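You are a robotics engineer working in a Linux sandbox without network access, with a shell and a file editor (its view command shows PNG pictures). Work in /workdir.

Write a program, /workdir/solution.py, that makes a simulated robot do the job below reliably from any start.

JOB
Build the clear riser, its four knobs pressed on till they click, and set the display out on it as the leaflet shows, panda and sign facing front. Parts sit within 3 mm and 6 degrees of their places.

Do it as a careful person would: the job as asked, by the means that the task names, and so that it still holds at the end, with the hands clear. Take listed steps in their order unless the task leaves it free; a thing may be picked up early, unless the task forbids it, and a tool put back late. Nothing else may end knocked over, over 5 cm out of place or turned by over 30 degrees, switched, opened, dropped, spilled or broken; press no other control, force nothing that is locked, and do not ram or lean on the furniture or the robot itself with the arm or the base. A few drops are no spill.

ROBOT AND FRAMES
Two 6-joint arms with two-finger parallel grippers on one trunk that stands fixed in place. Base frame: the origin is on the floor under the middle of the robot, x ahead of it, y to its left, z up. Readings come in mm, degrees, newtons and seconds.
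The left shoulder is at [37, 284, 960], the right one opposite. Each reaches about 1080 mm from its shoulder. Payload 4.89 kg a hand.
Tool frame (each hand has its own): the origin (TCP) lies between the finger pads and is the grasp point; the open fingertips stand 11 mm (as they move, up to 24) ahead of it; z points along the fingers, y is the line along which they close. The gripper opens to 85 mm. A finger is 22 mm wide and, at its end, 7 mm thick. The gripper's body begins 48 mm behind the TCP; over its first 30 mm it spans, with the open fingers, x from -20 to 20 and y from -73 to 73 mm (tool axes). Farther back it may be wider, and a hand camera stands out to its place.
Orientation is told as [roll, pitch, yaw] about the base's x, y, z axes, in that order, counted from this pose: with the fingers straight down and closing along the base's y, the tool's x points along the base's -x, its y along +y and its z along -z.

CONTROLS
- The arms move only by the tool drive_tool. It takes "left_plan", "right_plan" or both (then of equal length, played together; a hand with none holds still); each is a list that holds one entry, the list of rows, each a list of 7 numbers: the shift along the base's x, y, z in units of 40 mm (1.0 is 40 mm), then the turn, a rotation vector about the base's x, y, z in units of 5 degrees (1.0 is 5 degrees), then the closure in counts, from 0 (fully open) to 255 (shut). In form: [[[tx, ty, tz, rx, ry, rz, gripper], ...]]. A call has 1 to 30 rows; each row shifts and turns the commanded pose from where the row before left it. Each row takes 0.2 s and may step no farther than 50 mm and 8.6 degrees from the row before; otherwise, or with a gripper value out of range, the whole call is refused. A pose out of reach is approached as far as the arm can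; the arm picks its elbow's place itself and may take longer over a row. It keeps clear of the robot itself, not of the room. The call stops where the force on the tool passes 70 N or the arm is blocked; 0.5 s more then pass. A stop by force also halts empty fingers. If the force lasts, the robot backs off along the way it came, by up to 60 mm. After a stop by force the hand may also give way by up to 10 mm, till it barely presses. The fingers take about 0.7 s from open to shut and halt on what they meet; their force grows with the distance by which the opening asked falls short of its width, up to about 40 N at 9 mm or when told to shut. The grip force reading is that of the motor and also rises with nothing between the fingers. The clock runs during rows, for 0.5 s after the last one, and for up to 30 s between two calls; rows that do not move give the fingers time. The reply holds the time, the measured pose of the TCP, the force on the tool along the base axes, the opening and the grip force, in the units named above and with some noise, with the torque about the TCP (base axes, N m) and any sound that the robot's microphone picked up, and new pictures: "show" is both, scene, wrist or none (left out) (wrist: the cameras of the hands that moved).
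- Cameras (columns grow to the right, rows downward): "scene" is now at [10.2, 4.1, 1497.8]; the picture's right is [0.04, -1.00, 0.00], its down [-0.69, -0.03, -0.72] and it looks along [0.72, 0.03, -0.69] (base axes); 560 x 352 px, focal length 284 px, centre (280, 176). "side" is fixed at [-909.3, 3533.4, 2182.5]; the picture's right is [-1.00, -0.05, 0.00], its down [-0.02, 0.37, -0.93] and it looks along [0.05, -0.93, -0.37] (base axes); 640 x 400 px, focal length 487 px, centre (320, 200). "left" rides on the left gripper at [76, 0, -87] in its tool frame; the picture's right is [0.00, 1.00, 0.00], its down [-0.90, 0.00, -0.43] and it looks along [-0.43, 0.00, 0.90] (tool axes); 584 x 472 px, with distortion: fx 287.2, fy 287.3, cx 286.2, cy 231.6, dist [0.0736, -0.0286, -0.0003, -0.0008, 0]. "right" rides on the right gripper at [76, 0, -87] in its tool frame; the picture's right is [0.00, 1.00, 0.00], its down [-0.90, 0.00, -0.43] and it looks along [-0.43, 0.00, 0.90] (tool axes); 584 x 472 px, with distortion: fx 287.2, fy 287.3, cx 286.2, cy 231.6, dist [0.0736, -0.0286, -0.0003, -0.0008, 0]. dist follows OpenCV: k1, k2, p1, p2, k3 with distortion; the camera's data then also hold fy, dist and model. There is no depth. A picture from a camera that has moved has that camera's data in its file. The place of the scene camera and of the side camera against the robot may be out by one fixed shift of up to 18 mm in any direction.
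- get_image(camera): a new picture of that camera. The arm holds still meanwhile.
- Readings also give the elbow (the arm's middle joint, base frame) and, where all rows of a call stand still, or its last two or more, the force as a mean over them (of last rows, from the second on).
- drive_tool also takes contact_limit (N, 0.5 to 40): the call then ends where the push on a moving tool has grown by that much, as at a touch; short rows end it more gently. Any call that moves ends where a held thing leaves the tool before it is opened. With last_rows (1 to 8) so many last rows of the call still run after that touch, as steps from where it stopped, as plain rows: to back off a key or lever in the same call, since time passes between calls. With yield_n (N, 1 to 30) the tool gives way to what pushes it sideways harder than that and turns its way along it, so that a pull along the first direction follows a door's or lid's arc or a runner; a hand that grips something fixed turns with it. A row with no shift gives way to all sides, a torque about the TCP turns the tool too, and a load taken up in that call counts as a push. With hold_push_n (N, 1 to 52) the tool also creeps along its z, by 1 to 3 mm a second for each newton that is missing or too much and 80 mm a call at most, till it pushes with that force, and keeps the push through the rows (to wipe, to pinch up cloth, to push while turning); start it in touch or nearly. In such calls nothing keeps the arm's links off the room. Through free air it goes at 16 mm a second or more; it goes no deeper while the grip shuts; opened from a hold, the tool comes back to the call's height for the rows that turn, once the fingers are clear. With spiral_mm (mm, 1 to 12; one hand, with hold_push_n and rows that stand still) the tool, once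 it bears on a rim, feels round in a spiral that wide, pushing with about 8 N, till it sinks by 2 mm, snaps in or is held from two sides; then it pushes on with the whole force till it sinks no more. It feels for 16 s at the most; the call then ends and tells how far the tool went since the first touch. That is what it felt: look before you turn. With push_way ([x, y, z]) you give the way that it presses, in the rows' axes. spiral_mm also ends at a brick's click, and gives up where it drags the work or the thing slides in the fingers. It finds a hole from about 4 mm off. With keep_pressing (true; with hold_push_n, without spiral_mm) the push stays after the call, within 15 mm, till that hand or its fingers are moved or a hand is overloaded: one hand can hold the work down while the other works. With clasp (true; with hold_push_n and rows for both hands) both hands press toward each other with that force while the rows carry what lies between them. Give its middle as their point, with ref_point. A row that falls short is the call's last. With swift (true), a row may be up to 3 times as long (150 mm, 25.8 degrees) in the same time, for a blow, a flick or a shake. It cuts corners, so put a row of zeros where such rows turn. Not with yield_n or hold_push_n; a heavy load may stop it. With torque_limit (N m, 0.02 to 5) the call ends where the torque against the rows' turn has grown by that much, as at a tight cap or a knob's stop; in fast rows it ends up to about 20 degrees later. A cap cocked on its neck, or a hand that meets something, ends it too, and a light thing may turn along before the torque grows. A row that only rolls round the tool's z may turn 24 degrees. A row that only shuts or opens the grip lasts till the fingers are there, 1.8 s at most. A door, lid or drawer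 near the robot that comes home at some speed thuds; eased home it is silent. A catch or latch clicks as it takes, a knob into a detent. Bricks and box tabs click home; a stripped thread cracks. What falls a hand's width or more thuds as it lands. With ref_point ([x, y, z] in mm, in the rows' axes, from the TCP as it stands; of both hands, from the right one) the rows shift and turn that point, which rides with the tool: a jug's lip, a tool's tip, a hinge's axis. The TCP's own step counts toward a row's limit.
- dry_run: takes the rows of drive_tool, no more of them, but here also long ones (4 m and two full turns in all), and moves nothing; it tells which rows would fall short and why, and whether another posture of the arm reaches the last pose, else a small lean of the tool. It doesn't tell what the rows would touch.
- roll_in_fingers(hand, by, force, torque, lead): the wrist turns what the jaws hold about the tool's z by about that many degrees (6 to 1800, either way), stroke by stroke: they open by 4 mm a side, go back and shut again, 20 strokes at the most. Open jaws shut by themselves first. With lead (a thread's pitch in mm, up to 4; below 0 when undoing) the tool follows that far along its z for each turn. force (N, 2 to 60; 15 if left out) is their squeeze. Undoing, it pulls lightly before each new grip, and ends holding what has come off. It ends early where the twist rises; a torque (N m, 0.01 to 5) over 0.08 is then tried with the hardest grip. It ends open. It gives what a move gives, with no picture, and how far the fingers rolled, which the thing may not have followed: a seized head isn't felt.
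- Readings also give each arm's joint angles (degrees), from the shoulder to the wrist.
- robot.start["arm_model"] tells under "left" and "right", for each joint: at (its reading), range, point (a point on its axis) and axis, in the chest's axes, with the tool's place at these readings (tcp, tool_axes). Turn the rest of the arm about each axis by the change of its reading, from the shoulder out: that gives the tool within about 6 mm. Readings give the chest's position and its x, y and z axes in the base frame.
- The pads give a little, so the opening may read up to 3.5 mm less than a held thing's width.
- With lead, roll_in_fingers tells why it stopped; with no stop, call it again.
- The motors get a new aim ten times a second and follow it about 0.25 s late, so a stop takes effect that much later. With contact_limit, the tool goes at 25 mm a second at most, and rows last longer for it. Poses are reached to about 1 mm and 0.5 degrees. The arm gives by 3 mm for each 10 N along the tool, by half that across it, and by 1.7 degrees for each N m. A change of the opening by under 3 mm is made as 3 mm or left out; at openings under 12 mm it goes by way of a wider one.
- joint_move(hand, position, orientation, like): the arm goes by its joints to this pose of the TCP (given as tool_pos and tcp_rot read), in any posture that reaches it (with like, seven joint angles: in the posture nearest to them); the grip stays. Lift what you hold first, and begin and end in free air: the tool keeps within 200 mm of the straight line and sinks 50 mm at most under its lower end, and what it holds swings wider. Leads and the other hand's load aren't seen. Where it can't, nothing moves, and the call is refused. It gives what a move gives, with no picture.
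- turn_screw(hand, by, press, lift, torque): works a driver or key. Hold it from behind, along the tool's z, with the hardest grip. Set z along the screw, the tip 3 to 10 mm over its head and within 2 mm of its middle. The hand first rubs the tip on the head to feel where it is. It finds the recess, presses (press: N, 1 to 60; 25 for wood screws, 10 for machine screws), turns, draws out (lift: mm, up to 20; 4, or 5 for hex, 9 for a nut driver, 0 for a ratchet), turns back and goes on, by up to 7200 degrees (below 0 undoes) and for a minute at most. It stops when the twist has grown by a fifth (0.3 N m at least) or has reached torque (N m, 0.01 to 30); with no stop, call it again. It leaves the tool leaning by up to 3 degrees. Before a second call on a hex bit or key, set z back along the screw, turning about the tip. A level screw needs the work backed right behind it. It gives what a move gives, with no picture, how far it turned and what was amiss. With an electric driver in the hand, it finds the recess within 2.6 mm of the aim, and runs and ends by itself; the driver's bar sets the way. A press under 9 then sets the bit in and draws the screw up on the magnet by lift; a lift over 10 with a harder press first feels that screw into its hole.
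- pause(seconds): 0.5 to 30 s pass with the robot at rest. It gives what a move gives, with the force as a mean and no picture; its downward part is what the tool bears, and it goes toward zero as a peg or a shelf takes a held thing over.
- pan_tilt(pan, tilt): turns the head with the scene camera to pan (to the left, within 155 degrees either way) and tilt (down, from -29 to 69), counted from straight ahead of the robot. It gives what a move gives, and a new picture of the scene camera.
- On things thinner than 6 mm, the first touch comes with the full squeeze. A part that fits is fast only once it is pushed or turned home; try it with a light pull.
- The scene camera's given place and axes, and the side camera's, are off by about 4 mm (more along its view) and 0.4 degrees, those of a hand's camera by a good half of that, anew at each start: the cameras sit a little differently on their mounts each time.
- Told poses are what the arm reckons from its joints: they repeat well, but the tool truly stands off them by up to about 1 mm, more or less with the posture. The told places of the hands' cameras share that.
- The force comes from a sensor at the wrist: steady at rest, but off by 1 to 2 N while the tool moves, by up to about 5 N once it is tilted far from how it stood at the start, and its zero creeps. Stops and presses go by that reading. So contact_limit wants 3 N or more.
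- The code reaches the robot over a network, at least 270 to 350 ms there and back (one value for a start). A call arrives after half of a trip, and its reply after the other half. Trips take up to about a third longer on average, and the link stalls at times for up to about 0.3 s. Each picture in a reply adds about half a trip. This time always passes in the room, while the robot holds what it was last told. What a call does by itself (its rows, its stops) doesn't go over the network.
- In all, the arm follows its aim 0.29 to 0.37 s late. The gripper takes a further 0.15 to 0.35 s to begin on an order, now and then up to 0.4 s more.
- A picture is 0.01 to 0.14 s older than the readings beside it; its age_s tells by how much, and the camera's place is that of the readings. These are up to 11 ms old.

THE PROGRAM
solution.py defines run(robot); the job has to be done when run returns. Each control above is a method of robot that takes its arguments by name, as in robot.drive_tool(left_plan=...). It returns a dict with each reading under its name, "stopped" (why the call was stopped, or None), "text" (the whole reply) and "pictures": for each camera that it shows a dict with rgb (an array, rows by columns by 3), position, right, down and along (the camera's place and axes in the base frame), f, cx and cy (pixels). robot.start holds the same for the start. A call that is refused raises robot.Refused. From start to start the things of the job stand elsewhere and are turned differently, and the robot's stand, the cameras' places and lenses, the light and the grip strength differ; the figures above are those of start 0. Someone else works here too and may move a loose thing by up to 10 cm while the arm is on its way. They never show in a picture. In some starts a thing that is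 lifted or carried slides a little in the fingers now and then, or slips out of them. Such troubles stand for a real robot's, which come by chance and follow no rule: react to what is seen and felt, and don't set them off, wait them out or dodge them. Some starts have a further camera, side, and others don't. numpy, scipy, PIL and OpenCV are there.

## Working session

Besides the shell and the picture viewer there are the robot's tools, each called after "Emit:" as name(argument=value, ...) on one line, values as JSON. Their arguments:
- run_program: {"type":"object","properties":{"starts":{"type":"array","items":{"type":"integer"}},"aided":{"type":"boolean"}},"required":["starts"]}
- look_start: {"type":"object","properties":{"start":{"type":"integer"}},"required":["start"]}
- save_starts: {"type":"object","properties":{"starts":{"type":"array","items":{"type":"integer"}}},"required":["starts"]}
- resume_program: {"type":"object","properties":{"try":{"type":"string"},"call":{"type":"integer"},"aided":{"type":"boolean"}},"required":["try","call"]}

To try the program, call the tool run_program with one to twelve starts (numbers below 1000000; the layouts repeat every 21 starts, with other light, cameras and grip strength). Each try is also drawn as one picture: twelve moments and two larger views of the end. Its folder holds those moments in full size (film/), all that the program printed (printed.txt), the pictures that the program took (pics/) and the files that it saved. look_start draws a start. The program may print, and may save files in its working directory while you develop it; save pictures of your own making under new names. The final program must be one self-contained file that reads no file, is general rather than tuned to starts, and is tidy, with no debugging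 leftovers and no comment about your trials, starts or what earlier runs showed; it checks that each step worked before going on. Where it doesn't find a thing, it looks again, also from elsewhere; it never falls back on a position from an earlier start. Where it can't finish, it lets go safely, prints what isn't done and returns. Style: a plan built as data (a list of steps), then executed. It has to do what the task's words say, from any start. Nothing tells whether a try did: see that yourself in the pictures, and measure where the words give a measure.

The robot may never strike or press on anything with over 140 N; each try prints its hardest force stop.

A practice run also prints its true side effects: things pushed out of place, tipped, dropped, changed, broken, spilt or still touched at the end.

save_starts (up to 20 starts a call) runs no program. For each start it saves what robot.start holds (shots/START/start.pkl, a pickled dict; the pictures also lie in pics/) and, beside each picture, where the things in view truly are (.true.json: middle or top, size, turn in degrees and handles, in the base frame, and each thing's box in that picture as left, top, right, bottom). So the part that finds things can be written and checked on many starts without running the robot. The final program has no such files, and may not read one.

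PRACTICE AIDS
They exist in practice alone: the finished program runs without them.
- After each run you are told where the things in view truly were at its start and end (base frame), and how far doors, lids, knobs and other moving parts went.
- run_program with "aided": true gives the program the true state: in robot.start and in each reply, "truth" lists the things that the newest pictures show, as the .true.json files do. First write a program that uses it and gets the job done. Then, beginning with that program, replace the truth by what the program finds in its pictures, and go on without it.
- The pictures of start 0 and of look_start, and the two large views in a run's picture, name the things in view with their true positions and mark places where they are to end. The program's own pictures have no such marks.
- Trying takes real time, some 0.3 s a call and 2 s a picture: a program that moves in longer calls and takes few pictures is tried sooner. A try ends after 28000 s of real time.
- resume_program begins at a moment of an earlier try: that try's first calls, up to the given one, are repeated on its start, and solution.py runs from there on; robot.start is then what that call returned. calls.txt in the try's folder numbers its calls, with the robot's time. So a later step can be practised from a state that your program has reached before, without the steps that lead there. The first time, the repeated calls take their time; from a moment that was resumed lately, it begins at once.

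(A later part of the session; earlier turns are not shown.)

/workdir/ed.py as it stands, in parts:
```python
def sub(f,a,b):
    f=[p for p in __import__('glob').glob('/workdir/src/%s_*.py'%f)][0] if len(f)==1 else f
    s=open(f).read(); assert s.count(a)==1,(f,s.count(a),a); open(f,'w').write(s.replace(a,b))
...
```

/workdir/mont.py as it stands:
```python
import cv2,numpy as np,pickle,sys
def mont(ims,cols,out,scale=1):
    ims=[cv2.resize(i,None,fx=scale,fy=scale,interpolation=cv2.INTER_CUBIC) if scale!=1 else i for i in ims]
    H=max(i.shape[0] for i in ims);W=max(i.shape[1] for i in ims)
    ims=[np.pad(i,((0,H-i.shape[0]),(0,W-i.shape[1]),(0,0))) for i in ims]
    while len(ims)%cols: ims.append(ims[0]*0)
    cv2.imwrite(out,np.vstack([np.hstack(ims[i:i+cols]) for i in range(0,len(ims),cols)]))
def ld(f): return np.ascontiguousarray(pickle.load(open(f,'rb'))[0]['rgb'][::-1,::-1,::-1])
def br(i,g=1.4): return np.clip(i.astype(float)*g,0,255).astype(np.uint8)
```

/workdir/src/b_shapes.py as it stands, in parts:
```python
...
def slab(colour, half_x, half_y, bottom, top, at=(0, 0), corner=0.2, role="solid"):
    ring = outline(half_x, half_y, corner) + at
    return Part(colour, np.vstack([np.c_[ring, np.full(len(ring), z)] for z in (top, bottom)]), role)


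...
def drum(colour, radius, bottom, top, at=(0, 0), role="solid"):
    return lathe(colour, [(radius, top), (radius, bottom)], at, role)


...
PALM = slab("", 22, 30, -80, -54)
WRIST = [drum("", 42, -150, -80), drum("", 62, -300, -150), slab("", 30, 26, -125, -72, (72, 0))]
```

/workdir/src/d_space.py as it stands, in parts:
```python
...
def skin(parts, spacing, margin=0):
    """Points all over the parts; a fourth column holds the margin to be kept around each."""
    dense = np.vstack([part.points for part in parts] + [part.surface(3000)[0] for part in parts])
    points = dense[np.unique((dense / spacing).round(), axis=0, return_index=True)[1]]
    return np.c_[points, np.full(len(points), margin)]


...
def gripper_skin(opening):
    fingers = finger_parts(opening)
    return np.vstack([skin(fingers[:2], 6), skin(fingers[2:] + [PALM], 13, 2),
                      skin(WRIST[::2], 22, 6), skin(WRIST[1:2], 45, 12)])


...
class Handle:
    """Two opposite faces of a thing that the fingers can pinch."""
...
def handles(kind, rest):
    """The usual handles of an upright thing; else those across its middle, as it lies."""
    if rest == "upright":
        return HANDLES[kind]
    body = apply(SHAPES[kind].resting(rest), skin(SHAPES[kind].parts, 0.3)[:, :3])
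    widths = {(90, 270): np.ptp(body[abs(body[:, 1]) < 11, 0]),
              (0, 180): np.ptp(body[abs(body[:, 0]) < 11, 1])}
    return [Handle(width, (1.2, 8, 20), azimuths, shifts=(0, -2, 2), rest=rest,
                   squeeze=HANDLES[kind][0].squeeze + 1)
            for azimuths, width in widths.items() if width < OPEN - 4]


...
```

```bash
cd /workdir && cat build.sh dev.py drop.py tumb.py rs.py ed.py lg.sh sh.py
```

```text
#!/bin/bash
# build.sh [dev]: join src/*.py into solution.py
cd /workdir
python - "$@" <<'PY'
import glob,sys
s='\n'.join(open(f).read() for f in sorted(glob.glob('src/[a-z]_*.py')))
for a in sys.argv[1:]: s+=open(a+'.py').read()
open('solution.py','w').write(s); compile(s,'solution.py','exec'); print(s.count('\n'),'lines')
PY


# ======================= development hook (not part of the final program)
import pickle as _pk, time as _time, traceback as _tb, builtins as _bi, os as _os
np.set_printoptions(precision=1, suppress=True, linewidth=220)
_LOG = open('log.txt', 'w'); _S = dict(n=0, t=0, pic=0, job=None, truth=[], hist=[])
def _log(*a): _bi.print('%6.1f' % _S['t'], *a, file=_LOG, flush=True)
def print(*a): _log('PRINT', *a); _S['hist'].append(' '.join(map(str, a))[:110])
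_NAMES = {'sign in holder': 'sign', 'holder': 'rest', 'rack': 'block'}
def _err(thing):
    c = [o for o in _S['truth'] if _NAMES.get(thing.kind, thing.kind).split()[-1] in o['name']]
    if thing.kind != 'rack': c = [o for o in c if 'block' not in o['name'] and ('rest' not in o['name']) == (thing.kind != 'holder')]
    if not c: return 'no truth'
    m = apply(thing.pose, [thing.shape.middle if thing.kind != 'sign in holder' else (0, 0, 36)])[0]
    o = min(c, key=lambda o: length(o['centre'] - m)); r = thing.shape.repeat
    return 'err %s yaw %.1f tilt %.1f/%s' % (m - o['centre'], ((yaw_of(thing.pose) - o['yaw'] + r / 2) % r - r / 2) * (r > 15), tilt_of(thing.pose), o.get('tilt'))
class _Spy:
    def __init__(s, r): s.r = r; s.start = r.start
    def __getattr__(s, name):
        def call(**kw):
            _S['n'] += 1
            if _S['n'] > _S.get('budget', 1100): raise RuntimeError('call budget')
            rep = getattr(s.r, name)(**kw)
            _S['t'] = rep.get('t', _S['t'])
            if name == 'get_image': _S['truth'] = rep.get('truth') or []
            elif name == 'drive_tool':
                h = 'left' if 'left_plan' in kw else 'right'; rows = np.array(kw[h + '_plan'][0])
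                extra = [l for l in rep['text'].split('\n') if not l.startswith(('t:', 'left', 'right', 'chest', 'head'))]
                _log('  #%d' % _S['n'], h[0], len(rows), 'd', rows[:, :3].sum(0) * 40, 'g', int(rows[0, 6]), {k: v for k, v in kw.items() if 'plan' not in k and k != 'push_way'} or '',
                     '->', rep[h + '_tool_pos'], 'F', rep[h + '_contact_force'], 'w', rep[h + '_grip_width'], rep[h + '_grasp_force'], ' | '.join(extra).replace('the force on the tool changed by as much as was asked; the commanded pose now lies on the row\'s line, as far along as the tool got', 'TOUCH').replace(' (left hand)', '').replace(' (right hand)', '')[:300])
            return rep
        return call
def _wrap(cls, name, after=None, before=None):
    f = getattr(cls, name)
    def g(*a, **k):
        t0 = _time.process_time()
        if before: before(*a, **k)
        r = f(*a, **k)
        if after: after(r, _time.process_time() - t0, *a, **k)
        return r
    setattr(cls, name, g)
def _state():
    j = _S['job']
    return [(t.kind, t.pose, j.scene.things.index(t.on) if t.on else None, t.rest, t.lost, (t.rim, t.measured, [(_ix(s.base), s.place, s.rim) for s in t.seats])) for t in j.scene.things]
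def _ix(t): return _S['job'].scene.things.index(t) if t else None
def _looked(v, dt, hand):
    import sys
    _S['pic'] += 1; j = _S['job']; fr = sys._getframe(2); tag = fr.f_code.co_name
    while tag in ('view_from', 'look_around') or '<' in tag: fr = fr.f_back; tag = fr.f_code.co_name
    name = 'p%03d_%s_%s' % (_S['pic'], tag, hand.name[0]); _log('  look', name, ('held ' + _err(hand.held)) if hand.held else '')
    p = dict(v.picture); p['rgb'] = cv2.imencode('.png', p['rgb'])[1]
    _pk.dump(dict(picture=p, tool=hand.tool, opening=hand.opening, error=hand.lens.error, grey=hand.lens.grey, truth=_S['truth'], things=_state(), step=_S.get('step'), call=_S['n'],
                  sides=j.scene.sides if j.scene else None, held=j.scene.things.index(hand.held) if hand.held else None, grasp=hand.grasp, asked=hand.asked,
                  lenses={h.name[0]: (h.lens.error, h.lens.grey) for h in j.hands.values()}, placed={k: j.scene.things.index(t) for k, t in j.placed.items()},
                  handle=hand.handle and vars(hand.handle), clicked=[_ix(t) for t in j.clicked]), open(name + '.pkl', 'wb'))
_wrap(Hand, 'look', _looked)
_wrap(Matcher, 'likeness', lambda r, dt, m, *a: _S.update(like=r))
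_wrap(Scene, 'sharpen', lambda r, dt, *a: _S.setdefault('fits', []).append(r))
_wrap(Scene, 'confirm', lambda r, dt, s, t, v: _log('  confirm', t.kind, r, 'n %d share %.2f like %.2f' % (*max(_S['fits'], key=lambda f: f[0]), _S.get('like', 0)), place_of(t.pose), '%.1f' % yaw_of(t.pose), _err(t)), lambda *a: _S.update(fits=[]))
_wrap(Scene, 'identify', lambda r, dt, s, t, *a: _log('  identify', t.kind, r, t.rest, place_of(t.pose), '%.1f' % yaw_of(t.pose), _err(t), '%.1fs' % dt))
_wrap(Scene, 'discover', lambda r, dt, s, t, *a, **k: _log('  discover', t.kind, r, t.rest, 'like %.2f' % _S.get('like', 0), place_of(t.pose), '%.1f' % yaw_of(t.pose), _err(t) if len(a) > 1 else '', '%.1fs' % dt))
_refine = refine
def refine(things, views, others, spread, *a):
    p0 = things[0].pose; r = _refine(things, views, others, spread, *a)
    if spread[2]: _log('  refine', things[0].kind, 'n %d share %.2f' % r, 'change', place_of(things[0].pose) - place_of(p0), Rotation.from_matrix(things[0].pose[:3, :3] @ p0[:3, :3].T).as_rotvec(degrees=True), _err(things[0]))
    return r
def _planned(m, dt, j, t, goal):
    f = lambda T: 'lean %.0f roll %.0f spare %.0f' % (tilt_of(T @ DOWN), posture(m.side, T)[1], posture(m.side, T)[0])
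    m and _log('  plan', t.kind, t.rest, place_of(t.pose), '->', place_of(goal), '%s c%.1f w%.0f o%.0f | %s | %s' % ('LR'[m.side < 0], m.cost, m.handle.width, m.opening, f(t.pose @ m.grasp), f(goal @ m.spin @ m.grasp)) if m else None, '%.1fs' % dt)
_wrap(Job, 'plan', _planned)
_wrap(Job, 'attempt', None, lambda j, s: (_S.update(job=j, step=s.title), _log('STEP', s.title, 'call', _S['n'])))
_calibrate = calibrate
def calibrate(*a):
    r = _calibrate(*a); _log('  calibrated %.2f' % r, [np.round(h.lens.error, 2).tolist() for h in _S['job'].hands.values()]); return r
_run = run
def run(robot):
    try: _run(_Spy(robot))
    except Exception: _log(_tb.format_exc()); _bi.print(_tb.format_exc()[-900:])
    _log('END cpu %.0f' % _time.process_time(), 'calls', _S['n'], 'pics', _S['pic'])
    _pk.dump(_state(), open('end.pkl', 'wb')); _bi.print(len(_S['hist']) - 1, 'setbacks;', _S['hist'][-1:])

# ---- test only: fumble on purpose, to practise the recovery
_FUMBLED = set(); _rng = np.random.default_rng(int(_time.time() * 1000) % 100000)
_FUMBLE = dict(knob=1, truffle=1)
_go = Hand.go
def _fumble(hand, poses, stride=30):
    t = hand.held
    if t and stride == 20 and t not in _FUMBLED and _rng.random() < _FUMBLE.get(t.kind.split()[-1], 0):
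        _FUMBLED.add(t); rows = hand.rows(poses, stride); k = int(_rng.integers(2, 6))
        hand.play(rows[:k])
        if t.kind in ('knob', 'truffle') or _S.get('tilt'):
            hand.play(hand.rows([raised(hand.tool, 10) @ about(Y, _rng.choice([-1, 1]) * _rng.uniform(25, 50))], 20))
        _log('FUMBLE', t.kind, place_of(t.pose)); asked = hand.asked; hand.held = None
        hand.asked = min(hand.opening + 10, OPEN); hand.play([np.zeros(6)] * 3); hand.asked = asked; hand.held = t; hand.play([np.zeros(6)] * 4)
    _FUMBLED.add(t) if t and stride == 20 else 0
    _go(hand, poses, stride)
Hand.go = _fumble

# ---- test only: move tumblers about on the table, with fumbles, to collect pictures
def _shuffle(job, kind, i):
    t = job.scene.all(kind)[i]
    if t in _FUMBLED and t.rest == 'upright' and t.on is None and not t.lost: return True
    if _S.get('tries', {}).get((kind, i), 0) > 3: return True
    _S.setdefault('tries', {})[kind, i] = _S.get('tries', {}).get((kind, i), 0) + 1
    job.carry(t, *job.relay(t, None, [Thing('knob', t.pose)] if t not in _FUMBLED else []))
    return False
PLAN[3:] = [Step(f'shuffle {k} {i}', _shuffle, (k, i)) for k, i in [('knob', 0), ('truffle', 0), ('knob', 1), ('truffle', 1), ('knob', 2), ('truffle', 2), ('knob', 3)]]
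"""rs.py RUN PICTURE [extra ...]: dev build that restores the job's state of that picture; prints the call to resume at"""
import sys,glob,pickle,base64,os,re
run,n=sys.argv[1],int(sys.argv[2]); f=glob.glob(f'/workdir/runs/{run}/p{n:03d}_*.pkl')[0]
d=pickle.load(open(f,'rb'))
st={k:d.get(k) for k in ('things','sides','held','grasp','step','placed','handle','asked','lenses','clicked')}; st['hand']=f[-5]
os.system('./build.sh dev')
open('solution.py','a').write('''
import base64 as _b64
_ST = _pk.loads(_b64.b64decode(%r))
def _restore(robot):
    robot.start = robot.pause(seconds=0.5); job = Job(robot); _S['job'] = job; job.scene.sides = _ST['sides']
    T = job.scene.things = [Thing(k, p, lost=l) for k, p, o, r, l, pl in _ST['things']]
    at = lambda i: None if i is None else T[i]
    for t, e in zip(T, _ST['things']):
        t.attach(at(e[2])); t.rest = e[3]
        if e[5]: t.rim, t.measured, t.seats = *e[5][:2], [Seat(at(b), p, r) for b, p, r in e[5][2]]
        elif t.on: t.rim = {'post': 13, 'sign': 12, 'deck': 15, 'knob': 8.5}.get(t.kind, 14 * ('tin' in t.kind))
    for h in job.hands.values():
        h.lens.error, h.lens.grey = _ST['lenses'][h.name[0]]; h.asked = h.opening
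        if h.name[0] == _ST['hand'] and _ST['held'] is not None:
            h.held, h.grasp, h.asked, h.handle = T[_ST['held']], _ST['grasp'], _ST['asked'], Handle(**_ST['handle'])
    job.placed = {k: T[i] for k, i in (_ST['placed'] or {}).items()}; job.clicked = {T[i] for i in _ST['clicked'] or []}
    return job
def _extra(job, robot): pass
def _run(robot):
    job = _restore(robot)
    if _extra(job, robot): return
    for step in PLAN[[s.title for s in PLAN].index(_ST['step']):]:
        try: job.attempt(step)
        except Failure as f: job.give_up(); print('Stopped', f); return
    print('done')
'''%base64.b64encode(pickle.dumps(st)).decode()+''.join(open(a+'.py').read() for a in sys.argv[3:]))
print('resume at call',d['call'],d['step'])
def sub(f,a,b):
    f=[p for p in __import__('glob').glob('/workdir/src/%s_*.py'%f)][0] if len(f)==1 else f
    s=open(f).read(); assert s.count(a)==1,(f,s.count(a),a); open(f,'w').write(s.replace(a,b))
def between(f,a,z,b):
    """replace from a up to (not including) z"""
    f=[p for p in __import__('glob').glob('/workdir/src/%s_*.py'%f)][0] if len(f)==1 else f
    s=open(f).read(); assert s.count(a)==1,(f,s.count(a),a); i=s.index(a); j=s.index(z,i+1) if z else len(s); open(f,'w').write(s[:i]+b+s[j:])
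#!/bin/bash
# lg.sh run 'from regex' nlines [all]
f=/workdir/runs/$1/log.txt
if [ -z "$4" ]; then sed -n "/$2/,\$p" $f | grep -v '  #' | head -$3 | cut -c1-190; else sed -n "/$2/,\$p" $f | head -$3 | cut -c1-230; fi | sed 's/  */ /g; s/^ //'
from tv import *
a=sys.argv[1:]; marks='-n' not in a; a=[x for x in a if x!='-n']
S=shots(a[0],*map(int,a[1:])); sheet(S,min(len(S),3 if len(S)!=4 else 2),marks=marks)
```

```bash
cd /workdir && python - <<'E'
from ed import *
sub('b','''WRIST = [drum("", 42, -150, -80), drum("", 62, -300, -150), slab("", 30, 26, -125, -72, (72, 0))]''',
'''WRIST = [drum("", 42, -150, -80), slab("", 30, 26, -125, -72, (72, 0)),
         slab("", 12, 26, -120, -68, (-48, 0))]
FOREARM = drum("", 62, -300, -150)''')
sub('d','''skin(WRIST[::2], 22, 6), skin(WRIST[1:2], 45, 12)])''','''skin(WRIST, 22, 6), skin([FOREARM], 45, 12)])''')
sub('d','''    return [Handle(width, (1.2, 8, 20), azimuths, shifts=(0, -2, 2), rest=rest,''',
'''    depths = (1.2, *[depth for depth in (8, 20) if depth < body[:, 2].max() / 2 - 4])
    return [Handle(width, depths, azimuths, shifts=(0, -2, 2), rest=rest,''')
E
./build.sh dev
```

```text
1862 lines
```

Emit:
run_program(starts=[0,1,3,13,2,16], aided=true)

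```text
start 0: the program ran to its end; ended at 1884 s after 618 calls; force stops 0; side effects: none; picture: runs/015_start0/film.png
truly, at the start (base frame, mm): riser plinth middle [903.0, 40.0, 756.0], turned -91.0 degrees; riser post middle [956.0, 454.0, 801.0], turned -89.0 degrees; riser post middle [956.0, 406.0, 801.0], turned -89.0 degrees; riser post middle [957.0, 358.0, 801.0], turned -89.0 degrees; riser post middle [958.0, 310.0, 801.0], turned -89.0 degrees; clear riser deck middle [688.0, 64.0, 755.0], turned 97.0 degrees; small cocoa tub middle [789.0, -239.0, 784.0], turned -104.0 degrees; small cocoa tub middle [968.0, -341.0, 784.0], turned 11.0 degrees; panda ornament middle [854.0, -469.0, 780.0], turned 110.0 degrees; oblong sweet dish middle [653.0, -201.0, 750.0], turned 82.0 degrees; foil truffle middle [660.0, -376.0, 750.0], turned 139.0 degrees; foil truffle middle [856.0, -224.0, 750.0], turned 96.0 degrees; foil truffle middle [882.0, -393.0, 750.0], turned -79.0 degrees; roast sample tin middle [784.0, 308.0, 771.0], turned -175.0 degrees; roast sample tin middle [787.0, 554.0, 771.0], turned 82.0 degrees; roast sample tin middle [705.0, 303.0, 771.0], turned 136.0 degrees
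truly, at the end (base frame, mm): riser plinth middle [794.0, 52.0, 756.0], turned -90.0 degrees; riser post middle [791.0, -111.0, 803.0], turned -135.0 degrees; riser post middle [791.0, 215.0, 803.0], turned -103.0 degrees; riser post middle [868.0, -111.0, 803.0], turned -165.0 degrees; riser post middle [867.0, 215.0, 803.0], turned -89.0 degrees; clear riser deck middle [829.0, 51.0, 860.0], turned -90.0 degrees; small cocoa tub middle [828.0, 164.0, 894.0], turned -90.0 degrees; small cocoa tub middle [825.0, 95.0, 894.0], turned 90.0 degrees; panda ornament middle [676.0, 35.0, 761.0], turned -162.0 degrees; oblong sweet dish middle [825.0, -52.0, 860.0], turned 90.0 degrees; foil truffle middle [660.0, -376.0, 750.0], turned 139.0 degrees; foil truffle middle [856.0, -224.0, 750.0], turned 96.0 degrees; foil truffle middle [882.0, -393.0, 750.0], turned -79.0 degrees; roast sample tin middle [735.0, 176.0, 777.0], turned 170.0 degrees; roast sample tin middle [734.0, 107.0, 777.0], turned 48.0 degrees; roast sample tin middle [733.0, 37.0, 777.0], turned 122.0 degrees
5 setbacks; ['Stopped: the panda is nowhere to be seen. Not done: set the panda on its mark; lay truffle 1 in the dish; lay ']

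start 1: the program ran to its end; ended at 1408 s after 532 calls; force stops 0; side effects: none; picture: runs/015_start1/film.png
truly, at the start (base frame, mm): riser plinth middle [876.0, 27.0, 756.0], turned -90.0 degrees; riser post middle [939.0, 475.0, 801.0], turned -90.0 degrees; riser post middle [939.0, 427.0, 801.0], turned -90.0 degrees; riser post middle [938.0, 379.0, 801.0], turned -90.0 degrees; riser post middle [938.0, 331.0, 801.0], turned -90.0 degrees; clear riser deck middle [689.0, 26.0, 755.0], turned -93.0 degrees; small cocoa tub middle [920.0, -256.0, 784.0], turned -78.0 degrees; small cocoa tub middle [816.0, -359.0, 784.0], turned 62.0 degrees; panda ornament middle [674.0, -206.0, 780.0], turned -101.0 degrees; oblong sweet dish middle [816.0, -251.0, 750.0], turned -90.0 degrees; foil truffle middle [627.0, -301.0, 750.0], turned -73.0 degrees; foil truffle middle [983.0, -298.0, 750.0], turned -39.0 degrees; foil truffle middle [723.0, -460.0, 750.0], turned -142.0 degrees; roast sample tin middle [747.0, 532.0, 771.0], turned -28.0 degrees; roast sample tin middle [765.0, 286.0, 771.0], turned 31.0 degrees; roast sample tin middle [848.0, 566.0, 771.0], turned 125.0 degrees
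truly, at the end (base frame, mm): riser plinth middle [803.0, 41.0, 756.0], turned -89.0 degrees; riser post middle [802.0, -122.0, 803.0], turned -134.0 degrees; riser post middle [799.0, 205.0, 803.0], turned -103.0 degrees; riser post middle [878.0, -121.0, 803.0], turned -176.0 degrees; riser post middle [875.0, 205.0, 803.0], turned -90.0 degrees; clear riser deck middle [838.0, 42.0, 860.0], turned -89.0 degrees; small cocoa tub middle [835.0, 153.0, 894.0], turned -89.0 degrees; small cocoa tub middle [835.0, 85.0, 894.0], turned 91.0 degrees; panda ornament middle [835.0, 11.0, 890.0], turned -91.0 degrees; oblong sweet dish middle [837.0, -61.0, 860.0], turned -89.0 degrees; foil truffle middle [627.0, -301.0, 750.0], turned -73.0 degrees; foil truffle middle [983.0, -298.0, 750.0], turned -39.0 degrees; foil truffle middle [723.0, -460.0, 750.0], turned -142.0 degrees; roast sample tin middle [743.0, 165.0, 777.0], turned -43.0 degrees; roast sample tin middle [743.0, 94.0, 777.0], turned 19.0 degrees; roast sample tin middle [744.0, 25.0, 777.0], turned 80.0 degrees
11 setbacks; ['Stopped: there is no way to take the truffle. Not done: lay truffle 1 in the dish; lay truffle 2 in the dish; ']

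start 3: the program ran to its end; ended at 864 s after 321 calls; force stops 0; side effects: none; picture: runs/015_start3/film.png
truly, at the start (base frame, mm): riser plinth middle [879.0, -37.0, 756.0], turned -87.0 degrees; riser post middle [910.0, 385.0, 801.0], turned -84.0 degrees; riser post middle [915.0, 337.0, 801.0], turned -84.0 degrees; riser post middle [920.0, 289.0, 801.0], turned -84.0 degrees; riser post middle [926.0, 242.0, 801.0], turned -84.0 degrees; clear riser deck middle [690.0, -37.0, 755.0], turned -90.0 degrees; small cocoa tub middle [1060.0, -173.0, 784.0], turned 88.0 degrees; small cocoa tub middle [933.0, -379.0, 784.0], turned 168.0 degrees; panda ornament middle [743.0, -440.0, 780.0], turned -159.0 degrees; oblong sweet dish middle [846.0, -343.0, 750.0], turned -179.0 degrees; foil truffle middle [811.0, -425.0, 750.0], turned -88.0 degrees; foil truffle middle [1017.0, -425.0, 750.0], turned 54.0 degrees; foil truffle middle [673.0, -436.0, 750.0], turned -13.0 degrees; roast sample tin middle [703.0, 196.0, 771.0], turned 15.0 degrees; roast sample tin middle [707.0, 341.0, 771.0], turned 28.0 degrees; roast sample tin middle [995.0, 249.0, 771.0], turned 15.0 degrees
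truly, at the end (base frame, mm): riser plinth middle [805.0, -38.0, 756.0], turned -89.0 degrees; riser post middle [804.0, -201.0, 804.0], turned -119.0 degrees; riser post middle [800.0, 125.0, 803.0], turned -104.0 degrees; riser post middle [880.0, -200.0, 803.0], turned -133.0 degrees; riser post middle [876.0, 125.0, 804.0], turned -89.0 degrees; clear riser deck middle [839.0, -38.0, 860.0], turned -89.0 degrees; small cocoa tub middle [1142.0, -114.0, 763.0], turned 129.0 degrees; small cocoa tub middle [933.0, -379.0, 784.0], turned 168.0 degrees; panda ornament middle [743.0, -440.0, 780.0], turned -159.0 degrees; oblong sweet dish middle [846.0, -343.0, 750.0], turned -179.0 degrees; foil truffle middle [811.0, -425.0, 750.0], turned -88.0 degrees; foil truffle middle [1017.0, -425.0, 750.0], turned 54.0 degrees; foil truffle middle [673.0, -436.0, 750.0], turned -13.0 degrees; roast sample tin middle [742.0, 86.0, 777.0], turned 1.0 degrees; roast sample tin middle [744.0, 17.0, 777.0], turned -2.0 degrees; roast sample tin middle [745.0, -53.0, 777.0], turned -30.0 degrees
1 setbacks; ['Stopped: there is no way to take the green tub. Not done: set the green tub on its mark; set the red tub on it']

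start 13: the program ran to its end; ended at 1606 s after 555 calls; force stops 1, the hardest at 72 N; side effects: none; picture: runs/015_start13/film.png
truly, at the start (base frame, mm): riser plinth middle [1009.0, -108.0, 756.0], turned -170.0 degrees; riser post middle [941.0, 372.0, 801.0], turned -102.0 degrees; riser post middle [931.0, 325.0, 801.0], turned -102.0 degrees; riser post middle [921.0, 278.0, 801.0], turned -102.0 degrees; riser post middle [911.0, 231.0, 801.0], turned -102.0 degrees; clear riser deck middle [690.0, 36.0, 755.0], turned -90.0 degrees; small cocoa tub middle [650.0, -211.0, 784.0], turned 112.0 degrees; small cocoa tub middle [755.0, -475.0, 784.0], turned -90.0 degrees; panda ornament middle [737.0, -272.0, 780.0], turned -63.0 degrees; oblong sweet dish middle [835.0, -365.0, 750.0], turned 82.0 degrees; foil truffle middle [950.0, -472.0, 750.0], turned -77.0 degrees; foil truffle middle [601.0, -108.0, 750.0], turned -79.0 degrees; foil truffle middle [749.0, -393.0, 750.0], turned 155.0 degrees; roast sample tin middle [653.0, 380.0, 771.0], turned -5.0 degrees; roast sample tin middle [791.0, 489.0, 771.0], turned 13.0 degrees; roast sample tin middle [805.0, 200.0, 771.0], turned 44.0 degrees
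truly, at the end (base frame, mm): riser plinth middle [801.0, -32.0, 756.0], turned -91.0 degrees; riser post middle [796.0, -195.0, 803.0], turned -136.0 degrees; riser post middle [801.0, 132.0, 803.0], turned -121.0 degrees; riser post middle [872.0, -196.0, 803.0], turned -134.0 degrees; riser post middle [877.0, 130.0, 803.0], turned -106.0 degrees; clear riser deck middle [836.0, -32.0, 860.0], turned -91.0 degrees; small cocoa tub middle [650.0, -211.0, 784.0], turned 112.0 degrees; small cocoa tub middle [755.0, -475.0, 784.0], turned -90.0 degrees; panda ornament middle [737.0, -272.0, 780.0], turned -63.0 degrees; oblong sweet dish middle [835.0, -365.0, 750.0], turned 82.0 degrees; foil truffle middle [950.0, -472.0, 750.0], turned -77.0 degrees; foil truffle middle [940.0, -290.0, 750.0], turned 11.0 degrees; foil truffle middle [749.0, -393.0, 750.0], turned 155.0 degrees; roast sample tin middle [744.0, 94.0, 777.0], turned -21.0 degrees; roast sample tin middle [744.0, 24.0, 777.0], turned -17.0 degrees; roast sample tin middle [741.0, -45.0, 777.0], turned 29.0 degrees
5 setbacks; ['Stopped: the plinth is nowhere to be seen. Not done: set knob 4 on its post; press knob 1 till it clicks; pres']

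start 2: the program ran to its end; ended at 1386 s after 489 calls; force stops 1, the hardest at 88 N; side effects: none; picture: runs/015_start2/film.png
truly, at the start (base frame, mm): riser plinth middle [886.0, -51.0, 756.0], turned -95.0 degrees; riser post middle [924.0, 331.0, 801.0], turned -86.0 degrees; riser post middle [927.0, 283.0, 801.0], turned -86.0 degrees; riser post middle [930.0, 235.0, 801.0], turned -86.0 degrees; riser post middle [933.0, 187.0, 801.0], turned -86.0 degrees; clear riser deck middle [684.0, -63.0, 755.0], turned -95.0 degrees; small cocoa tub middle [868.0, -457.0, 784.0], turned 138.0 degrees; small cocoa tub middle [1133.0, -289.0, 784.0], turned 85.0 degrees; panda ornament middle [822.0, -323.0, 780.0], turned 153.0 degrees; oblong sweet dish middle [1026.0, -314.0, 750.0], turned 87.0 degrees; foil truffle middle [866.0, -547.0, 750.0], turned -105.0 degrees; foil truffle middle [662.0, -339.0, 750.0], turned 154.0 degrees; foil truffle middle [755.0, -348.0, 750.0], turned -39.0 degrees; roast sample tin middle [681.0, 217.0, 771.0], turned -125.0 degrees; roast sample tin middle [940.0, 420.0, 771.0], turned 119.0 degrees; roast sample tin middle [774.0, 209.0, 771.0], turned 160.0 degrees
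truly, at the end (base frame, mm): riser plinth middle [803.0, -53.0, 756.0], turned -91.0 degrees; riser post middle [797.0, -216.0, 803.0], turned -121.0 degrees; riser post middle [804.0, 110.0, 803.0], turned -105.0 degrees; riser post middle [874.0, -217.0, 803.0], turned -135.0 degrees; riser post middle [880.0, 108.0, 803.0], turned -91.0 degrees; clear riser deck middle [838.0, -54.0, 860.0], turned -91.0 degrees; small cocoa tub middle [838.0, 59.0, 894.0], turned 89.0 degrees; small cocoa tub middle [835.0, -12.0, 894.0], turned 89.0 degrees; panda ornament middle [835.0, -82.0, 890.0], turned -90.0 degrees; oblong sweet dish middle [834.0, -156.0, 860.0], turned 89.0 degrees; foil truffle middle [866.0, -547.0, 750.0], turned -105.0 degrees; foil truffle middle [662.0, -339.0, 750.0], turned 154.0 degrees; foil truffle middle [755.0, -348.0, 750.0], turned -39.0 degrees; roast sample tin middle [747.0, 74.0, 777.0], turned -142.0 degrees; roast sample tin middle [746.0, 3.0, 777.0], turned 88.0 degrees; roast sample tin middle [743.0, -67.0, 777.0], turned 143.0 degrees
6 setbacks; ['Stopped: there is no way to take the truffle. Not done: lay truffle 1 in the dish; lay truffle 2 in the dish; ']

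start 16: the program ran to its end; ended at 543 s after 199 calls; force stops 0; side effects: none; picture: runs/015_start16/film.png
truly, at the start (base frame, mm): riser plinth middle [998.0, -78.0, 756.0], turned 3.0 degrees; riser post middle [937.0, 489.0, 801.0], turned -101.0 degrees; riser post middle [928.0, 442.0, 801.0], turned -101.0 degrees; riser post middle [918.0, 395.0, 801.0], turned -101.0 degrees; riser post middle [909.0, 347.0, 801.0], turned -101.0 degrees; clear riser deck middle [682.0, 28.0, 755.0], turned -90.0 degrees; small cocoa tub middle [990.0, -247.0, 784.0], turned -21.0 degrees; small cocoa tub middle [774.0, -451.0, 784.0], turned -56.0 degrees; panda ornament middle [877.0, -475.0, 780.0], turned -95.0 degrees; oblong sweet dish middle [1001.0, -384.0, 750.0], turned 140.0 degrees; foil truffle middle [733.0, -341.0, 750.0], turned 19.0 degrees; foil truffle middle [851.0, -223.0, 750.0], turned 99.0 degrees; foil truffle middle [873.0, -291.0, 750.0], turned -133.0 degrees; roast sample tin middle [716.0, 413.0, 771.0], turned 134.0 degrees; roast sample tin middle [749.0, 311.0, 771.0], turned 110.0 degrees; roast sample tin middle [787.0, 120.0, 771.0], turned 122.0 degrees
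truly, at the end (base frame, mm): riser plinth middle [806.0, 13.0, 756.0], turned -88.0 degrees; riser post middle [810.0, -151.0, 803.0], turned -147.0 degrees; riser post middle [796.0, 175.0, 803.0], turned -118.0 degrees; riser post middle [886.0, -147.0, 803.0], turned -176.0 degrees; riser post middle [872.0, 179.0, 803.0], turned -118.0 degrees; clear riser deck middle [619.0, 27.0, 755.0], turned -90.0 degrees; small cocoa tub middle [990.0, -247.0, 784.0], turned -21.0 degrees; small cocoa tub middle [774.0, -451.0, 784.0], turned -56.0 degrees; panda ornament middle [877.0, -475.0, 780.0], turned -95.0 degrees; oblong sweet dish middle [1001.0, -384.0, 750.0], turned 140.0 degrees; foil truffle middle [733.0, -341.0, 750.0], turned 19.0 degrees; foil truffle middle [851.0, -223.0, 750.0], turned 99.0 degrees; roast sample tin middle [742.0, 135.0, 777.0], turned 122.0 degrees; roast sample tin middle [745.0, 65.0, 777.0], turned 98.0 degrees; roast sample tin middle [747.0, -5.0, 777.0], turned 110.0 degrees; cocoa sign middle [750.0, -99.0, 790.0], turned -88.0 degrees
0 setbacks; ['Stopped: there is no way to take the deck. Not done: lay the deck on the posts; set knob 1 on its post; set kn']
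```

```bash
cd /workdir && for s in 0 1 3 13 2 16; do echo == $s; grep -E 'PRINT|END|Trace|Error' runs/015_start$s/log.txt | cut -c1-170; done
```

```text
== 0
 402.5 PRINT set the orange tin in its socket: the orange tin is not where it was; trying again
 912.6 PRINT set the red tub on its mark: the deck is not where it was; trying again
 929.0 PRINT set the red tub on its mark: the deck is not where it was; trying again
1054.8 PRINT set the panda on its mark: the deck is not where it was; trying again
1095.9 PRINT set the panda on its mark: the panda is not where it was put; trying again
1884.1 PRINT Stopped: the panda is nowhere to be seen. Not done: set the panda on its mark; lay truffle 1 in the dish; lay truffle 2 in the dish; lay truffle 3 in the dis
1884.1 END cpu 287 calls 618 pics 191
== 1
 344.0 PRINT stand the sign in its slot: the sign slipped out of the fingers; trying again
 417.9 PRINT stand the sign in its slot: the sign does not go down into its place; trying again
 996.3 PRINT set the panda on its mark: the deck is not where it was; trying again
1012.4 PRINT set the panda on its mark: the deck is not where it was; trying again
1100.9 PRINT set the panda on its mark: the deck is not where it was; trying again
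1117.2 PRINT set the panda on its mark: the deck is not where it was; trying again
1204.2 PRINT set the panda on its mark: the deck is not where it was; trying again
1220.4 PRINT set the panda on its mark: the deck is not where it was; trying again
1303.8 PRINT set the panda on its mark: the deck is not where it was; trying again
1344.2 PRINT set the panda on its mark: the deck is not where it was; trying again
1370.4 PRINT set the panda on its mark: the deck is not where it was; trying again
1407.8 PRINT Stopped: there is no way to take the truffle. Not done: lay truffle 1 in the dish; lay truffle 2 in the dish; lay truffle 3 in the dish; look the display ove
1407.8 END cpu 117 calls 532 pics 131
== 3
 792.6 PRINT set the green tub on its mark: the green tub slipped out of the fingers; trying again
 864.3 PRINT Stopped: there is no way to take the green tub. Not done: set the green tub on its mark; set the red tub on its mark; set the dish on its mark; set the panda
 864.3 END cpu 84 calls 321 pics 79
== 13
 271.0 PRINT draw the plinth within reach: the plinth is not where it was; trying again
 405.8 PRINT stand post 2 in the plinth: the plinth is not where it was; trying again
 473.9 PRINT stand post 2 in the plinth: the left arm was stopped: stopped in row 29 (right hand): the force on the tool passed its limit at 72 N (the readings are from a
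 902.6 PRINT set knob 1 on its post: the knob is not where it was; trying again
1082.0 PRINT set knob 4 on its post: the plinth is not where it was; trying again
1605.8 PRINT Stopped: the plinth is nowhere to be seen. Not done: set knob 4 on its post; press knob 1 till it clicks; press knob 2 till it clicks; press knob 3 till it c
1605.8 END cpu 97 calls 555 pics 167
== 2
 222.8 PRINT stand post 2 in the plinth: the plinth is not where it was; trying again
 294.1 PRINT stand post 2 in the plinth: the left arm was stopped: stopped in row 2 (left hand): the force on the tool passed its limit at 88 N (the readings are from aft
 852.3 PRINT press knob 1 till it clicks: the plinth is not where it was; trying again
1230.3 PRINT set the panda on its mark: the deck is not where it was; trying again
1247.3 PRINT set the panda on its mark: the deck is not where it was; trying again
1341.5 PRINT set the panda on its mark: the deck is not where it was; trying again
1385.8 PRINT Stopped: there is no way to take the truffle. Not done: lay truffle 1 in the dish; lay truffle 2 in the dish; lay truffle 3 in the dish; look the display ove
1385.8 END cpu 115 calls 489 pics 121
== 16
 542.4 PRINT Stopped: there is no way to take the deck. Not done: lay the deck on the posts; set knob 1 on its post; set knob 2 on its post; set knob 3 on its post; set k
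 542.4 END cpu 33 calls 199 pics 53
```

```bash
cd /workdir && ./lg.sh 015_start0 'STEP set the panda' 60
```

```text
1027.6 STEP set the panda on its mark call 392
1027.6 plan panda upright [ 853.9 -470.3 740. ] -> [825.2 23.5 850. ] R c1.6 w38 o53 | lean 5 roll 58 spare 140 | lean 5 roll -70 spare 32 3.0s
1035.8 look p101_take_r 
1035.8 confirm panda True n 222 share 0.79 like 0.82 [ 853. -468.8 740. ] 110.0 err [-1. 0.2 -0.5] yaw -0.0 tilt 0.0/0
1054.8 look p102_set_down_r held err [ 0.6 0.4 -0.8] yaw 1.2 tilt 0.1/1
1054.8 confirm deck False n 97 share 0.48 like 0.06 [828.2 51.6 845. ] -89.9 err [-0.8 0.6 0. ] yaw 0.1 tilt 0.0/0
1054.8 PRINT set the panda on its mark: the deck is not where it was; trying again
1071.5 look p103_search_l 
1076.9 look p104_search_l 
1076.9 confirm plinth True n 1042 share 0.55 like 0.42 [793.4 52.1 740. ] -89.9 err [-0.7 0.1 0. ] yaw 0.1 tilt 0.0/0
1076.9 confirm deck True n 294 share 0.63 like 0.46 [828.6 51.9 845. ] -90.1 err [-0.4 0.9 0. ] yaw -0.1 tilt 0.0/0
1087.4 look p105_set_down_r held err [ 0.4 0.4 -0.2] yaw 1.3 tilt 0.8/1
1087.4 confirm deck True n 32 share 0.65 like 0.71 [827.8 54.9 845. ] -90.3 err [-1.2 3.9 0. ] yaw -0.3 tilt 0.0/0
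1095.9 look p106_check_r 
1095.9 confirm deck True n 64 share 0.51 like 0.61 [826.9 54.7 845. ] -90.6 err [-2.1 3.7 0. ] yaw -0.6 tilt 0.0/0
1095.9 confirm panda False n 47 share 0.35 like 0.08 [823.5 26.7 850. ] -90.6 err [147.5 -8.3 128.5] yaw 71.4 tilt 0.0/99
1095.9 PRINT set the panda on its mark: the panda is not where it was put; trying again
1106.1 look p107_lookouts_l 
1110.3 look p108_lookouts_l 
1114.3 look p109_lookouts_l 
1114.3 discover panda True on its other side like 0.65 [668. 74.5 766.3] 91.8 err [-6.8 0.1 5.3] yaw -106.2 tilt 90.0/99 2.8s
1124.8 look p110_examine_l 
1129.7 look p111_examine_l 
1134.6 look p112_examine_l 
1139.5 look p113_examine_l 
1139.5 identify panda False on its other side [669.6 77. 766.3] 97.0 err [-1.6 2.9 5.3] yaw -101.0 tilt 90.0/99 13.5s
1139.5 discover panda True on its other side like 0.64 [669.4 76.2 766.3] 97.7 err [-1.3 2.1 5.3] yaw -100.3 tilt 90.0/99 0.7s
1164.1 look p114_examine_l 
1168.9 look p115_examine_l 
1173.7 look p116_examine_l 
1178.6 look p117_examine_l 
1178.6 identify panda False on its side [670.5 74.7 766.3] -82.8 err [-0.5 0.5 5.3] yaw 79.2 tilt 90.0/99 13.4s
1178.6 discover panda True on its other side like 0.64 [669.4 76.2 766.3] 97.7 err [-1.3 2.1 5.3] yaw -100.3 tilt 90.0/99 0.7s
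1203.1 look p118_examine_l 
1208.0 look p119_examine_l 
1212.9 look p120_examine_l 
1217.7 look p121_examine_l 
1217.7 identify panda False on its other side [669.7 76.9 766.3] 96.6 err [-1.8 2.7 5.3] yaw -101.4 tilt 90.0/99 13.5s
1238.2 look p122_overview_l 
1241.6 look p123_overview_l 
1245.4 look p124_overview_l 
1252.4 look p125_overview_r 
1256.0 look p126_overview_r 
1259.6 look p127_overview_r 
1259.6 discover panda True on its back like 0.45 [670.5 73.9 766.3] -171.0 err [ 0.7 -0.1 5.3] yaw -9.0 tilt 90.0/99 1.6s
1272.0 look p128_examine_l 
1276.9 look p129_examine_l 
1281.9 look p130_examine_l 
1286.8 look p131_examine_l 
1286.8 identify panda False on its other side [669.5 76.8 766.3] 97.0 err [-1.7 2.6 5.3] yaw -101.0 tilt 90.0/99 13.3s
1286.8 discover panda True on its back like 0.45 [670.6 73.1 766.3] -171.1 err [ 0.7 -0.9 5.3] yaw -9.1 tilt 90.0/99 1.2s
1311.6 look p132_examine_l 
1316.3 look p133_examine_l 
1321.2 look p134_examine_l 
1326.1 look p135_examine_l 
1326.1 identify panda False on its other side [669.6 76.9 766.3] 96.8 err [-1.7 2.7 5.3] yaw -101.2 tilt 90.0/99 13.6s
1326.1 discover panda True on its back like 0.45 [670.6 73.1 766.3] -171.1 err [ 0.7 -0.9 5.3] yaw -9.1 tilt 90.0/99 1.2s
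1351.5 look p136_examine_l 
1356.4 look p137_examine_l 
1361.3 look p138_examine_l 
```

```bash
cd /workdir && cat tv.py && ./lg.sh 015_start0 'look p101' 26 all; python sh.py 015_start0 102 105 106 110
```

```text
"""offline helpers"""
import glob,pickle,time,sys
for _f in sorted(glob.glob('/workdir/src/[a-z]_*.py')): exec(compile(open(_f).read(),_f,'exec'))
from mont import mont,br
np.set_printoptions(precision=1,suppress=True,linewidth=190)
def toolof(r,h): return frame(r[h+'_tool_pos'],Rotation.from_euler('xyz',r[h+'_tcp_rot'],degrees=True).as_matrix()@np.diag([-1.,1,-1]))
def load(f,h,lens):
    p,T,r=pickle.load(open(f,'rb'))
    if h+'_tool_pos' in r: v=View(p,lens,toolof(r,h),r[h+'_grip_width'])
    else:
        v=View(p,lens,None,85); v.tool=v.told@inverse(frame((76,0,-87),np.array([[0,1,0],[-.903,0,-.4295],[-.4295,0,.903]]).T))
    v.truth=T or []; v.hand=h; v.name=f; return v
def survey_views(d,pat='s[012]'):
    L={'left':Lens(),'right':Lens()}; V=[]
    for h in L:
        vs=[load(f,h,L[h]) for f in sorted(glob.glob(f'{d}/{pat}{h[0]}.pkl'))]; L[h].grey=balance(vs); V+=vs
    return V,L
def draw(v,things,g=1.3,k=1,hid=False):
    im=br(v.picture['rgb'][...,::-1],g).copy()
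    if hid: m=v.hidden(); im[m&~(cv2.erode(m.astype(np.uint8),np.ones((3,3)))>0)]=(255,0,255)
    if k!=1: im=cv2.resize(im,None,fx=k,fy=k,interpolation=cv2.INTER_CUBIC)
    for t in things:
        P=contour(v,[t])[0]
        for u in ((v.project(P)+.5)*k-.5).round().astype(int):
            if 0<=u[0]<im.shape[1] and 0<=u[1]<im.shape[0]: im[u[1],u[0]]=(255,255,0)
    return im[::-1,::-1].copy()
def crop(v,t,size=200,g=1.4,things=None,kmax=5):
    uv=v.project(apply(t.pose,t.shape.points)); m=(uv.max(0)+uv.min(0))/2; k=min(kmax,(size-10)/(np.ptp(uv,axis=0).max()+10)); c=size/2
    im=br(cv2.warpAffine(v.picture['rgb'][...,::-1],np.array([[-k,0,c+k*m[0]],[0,-k,c+k*m[1]]]),(size,size),flags=cv2.INTER_CUBIC),g).copy()
    for o in things or [t]:
        P=contour(v,[o])[0]
        for p in (c-k*(v.project(P)-m)).round().astype(int):
            if 0<=p.min() and p.max()<size: im[p[1],p[0]]=(255,255,0)
    return im
DIRS=sorted(glob.glob('/workdir/runs/005_start*')+glob.glob('/workdir/runs/007_start*'),key=lambda d:int(d.split('start')[1])%21)
class Shot:
    def __init__(s,f):
        d=pickle.load(open(f,'rb')); s.__dict__.update(d); s.name=f
        d['picture']['rgb']=cv2.imdecode(d['picture']['rgb'],1)
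        s.view=View(d['picture'],Lens(d['error'],d['grey']),d['tool'],d['opening'])
        s.scene=Scene(); s.scene.sides=d['sides']
        T=[Thing(k,p,lost=l) for k,p,o,r,l,pl in d['things']]
        for t,e in zip(T,d['things']): t.attach(T[e[2]] if e[2] is not None else None); t.rest=e[3]; t.rim,t.measured=e[5][:2] if e[5] else (0,False)
        s.scene.things=s.things=T; s.held=T[d['held']] if d['held'] is not None else None
def shots(run,*nums): return [Shot(glob.glob(f'/workdir/runs/{run}/p{n:03d}_*.pkl')[0]) for n in nums]
def sheet(S,cols=3,out='v/a.png',k=1,marks=True,g=1.3):
    ims=[]
    for s in S:
        im=draw(s.view,[t for t in s.things if not t.lost] if marks else [],g=g,k=k); cv2.putText(im,s.name.split('runs/')[1][:-4],(4,14),0,.45,(0,255,255)); ims.append(im)
    mont(ims,cols,out)
1035.8 look p101_take_r 
1035.8 confirm panda True n 222 share 0.79 like 0.82 [ 853. -468.8 740. ] 110.0 err [-1. 0.2 -0.5] yaw -0.0 tilt 0.0/0
1037.9 #395 r 2 d [-2.4 1.7 0. ] g 96 -> [851.0, -468.3, 860.2] F [-0.3, 1.1, 0.0] w 53.3 0.1 
1042.1 #396 r 16 d [ 0.4 -0.6 -72.4] g 96 {'contact_limit': 6} -> [851.0, -468.4, 788.3] F [0.0, 1.5, 0.3] w 53.3 0.1 
1044.3 #397 r 4 d [0. 0. 0.] g 177 -> [851.0, -468.4, 788.2] F [0.0, 1.6, 0.5] w 38.0 40.2 
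1051.5 #398 r 30 d [-17.6 355.6 168.1] g 177 -> [833.6, -113.2, 956.1] F [-0.4, 0.6, -0.1] w 37.2 38.9 
1054.8 #399 r 11 d [ -6.7 135.1 -0. ] g 177 -> [827.1, 22.3, 955.9] F [-0.4, 1.3, -0.7] w 37.2 38.8 
1054.8 look p102_set_down_r held err [ 0.6 0.4 -0.8] yaw 1.2 tilt 0.1/1
1054.8 confirm deck False n 97 share 0.48 like 0.06 [828.2 51.6 845. ] -89.9 err [-0.8 0.6 0. ] yaw 0.1 tilt 0.0/0
1054.8 PRINT set the panda on its mark: the deck is not where it was; trying again
1062.5 #401 r 30 d [-206.1 -389.3 0. ] g 177 -> [619.5, -367.1, 955.9] F [-0.3, 1.3, -0.6] w 37.2 38.8 
1066.6 #402 r 15 d [ -81. -153. 104.1] g 177 -> [538.8, -520.1, 1060.0] F [-0.6, 1.6, -0.4] w 37.2 38.9 
1071.5 #403 l 17 d [ 255.8 -426.8 -74.7] g 0 -> [794.3, 92.6, 985.4] F [0.6, 0.2, -0.4] w 85.3 0.0 
1071.5 look p103_search_l 
1076.9 #405 l 18 d [ 0.5 -81.5 -15.4] g 0 -> [794.9, 12.3, 970.0] F [0.6, 0.5, -0.4] w 85.3 0.0 
1076.9 look p104_search_l 
1076.9 confirm plinth True n 1042 share 0.55 like 0.42 [793.4 52.1 740. ] -89.9 err [-0.7 0.1 0. ] yaw 0.1 tilt 0.0/0
1076.9 confirm deck True n 294 share 0.63 like 0.46 [828.6 51.9 845. ] -90.1 err [-0.4 0.9 0. ] yaw -0.1 tilt 0.0/0
1085.2 #407 r 30 d [ 185. 348.5 -115.7] g 177 -> [723.2, -170.8, 944.0] F [-0.9, 1.5, -0.4] w 36.9 38.2 
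1087.4 #408 r 16 d [103.2 194.3 11.9] g 177 -> [759.5, -102.0, 956.6] F [-1.6, -0.3, -0.6] w 36.9 38.6 
1087.4 look p105_set_down_r held err [ 0.4 0.4 -0.2] yaw 1.3 tilt 0.8/1
1087.4 confirm deck True n 32 share 0.65 like 0.71 [827.8 54.9 845. ] -90.3 err [-1.2 3.9 0. ] yaw -0.3 tilt 0.0/0
1089.3 #410 r 6 d [ 66.5 127.8 0. ] g 177 -> [759.5, -102.1, 956.7] F [-1.7, -0.6, -0.8] w 36.9 38.1 
1090.5 #411 r 30 d [ 64.4 123.8 -46.9] g 177 {'contact_limit': 4} -> [759.6, -102.1, 956.7] F [-1.7, -0.5, -0.7] w 36.9 38.1 
1091.7 #412 r 9 d [ 2.1 4.1 -13.6] g 177 {'contact_limit': 4} -> [759.6, -102.1, 956.7] F [-1.6, -0.6, -0.6] w 36.9 38.5 
1093.9 #413 r 4 d [0. 0. 0.] g 124 -> [759.5, -101.7, 956.5] F [-1.4, -0.5, 0.2] w 43.9 0.1 heard: thud
```

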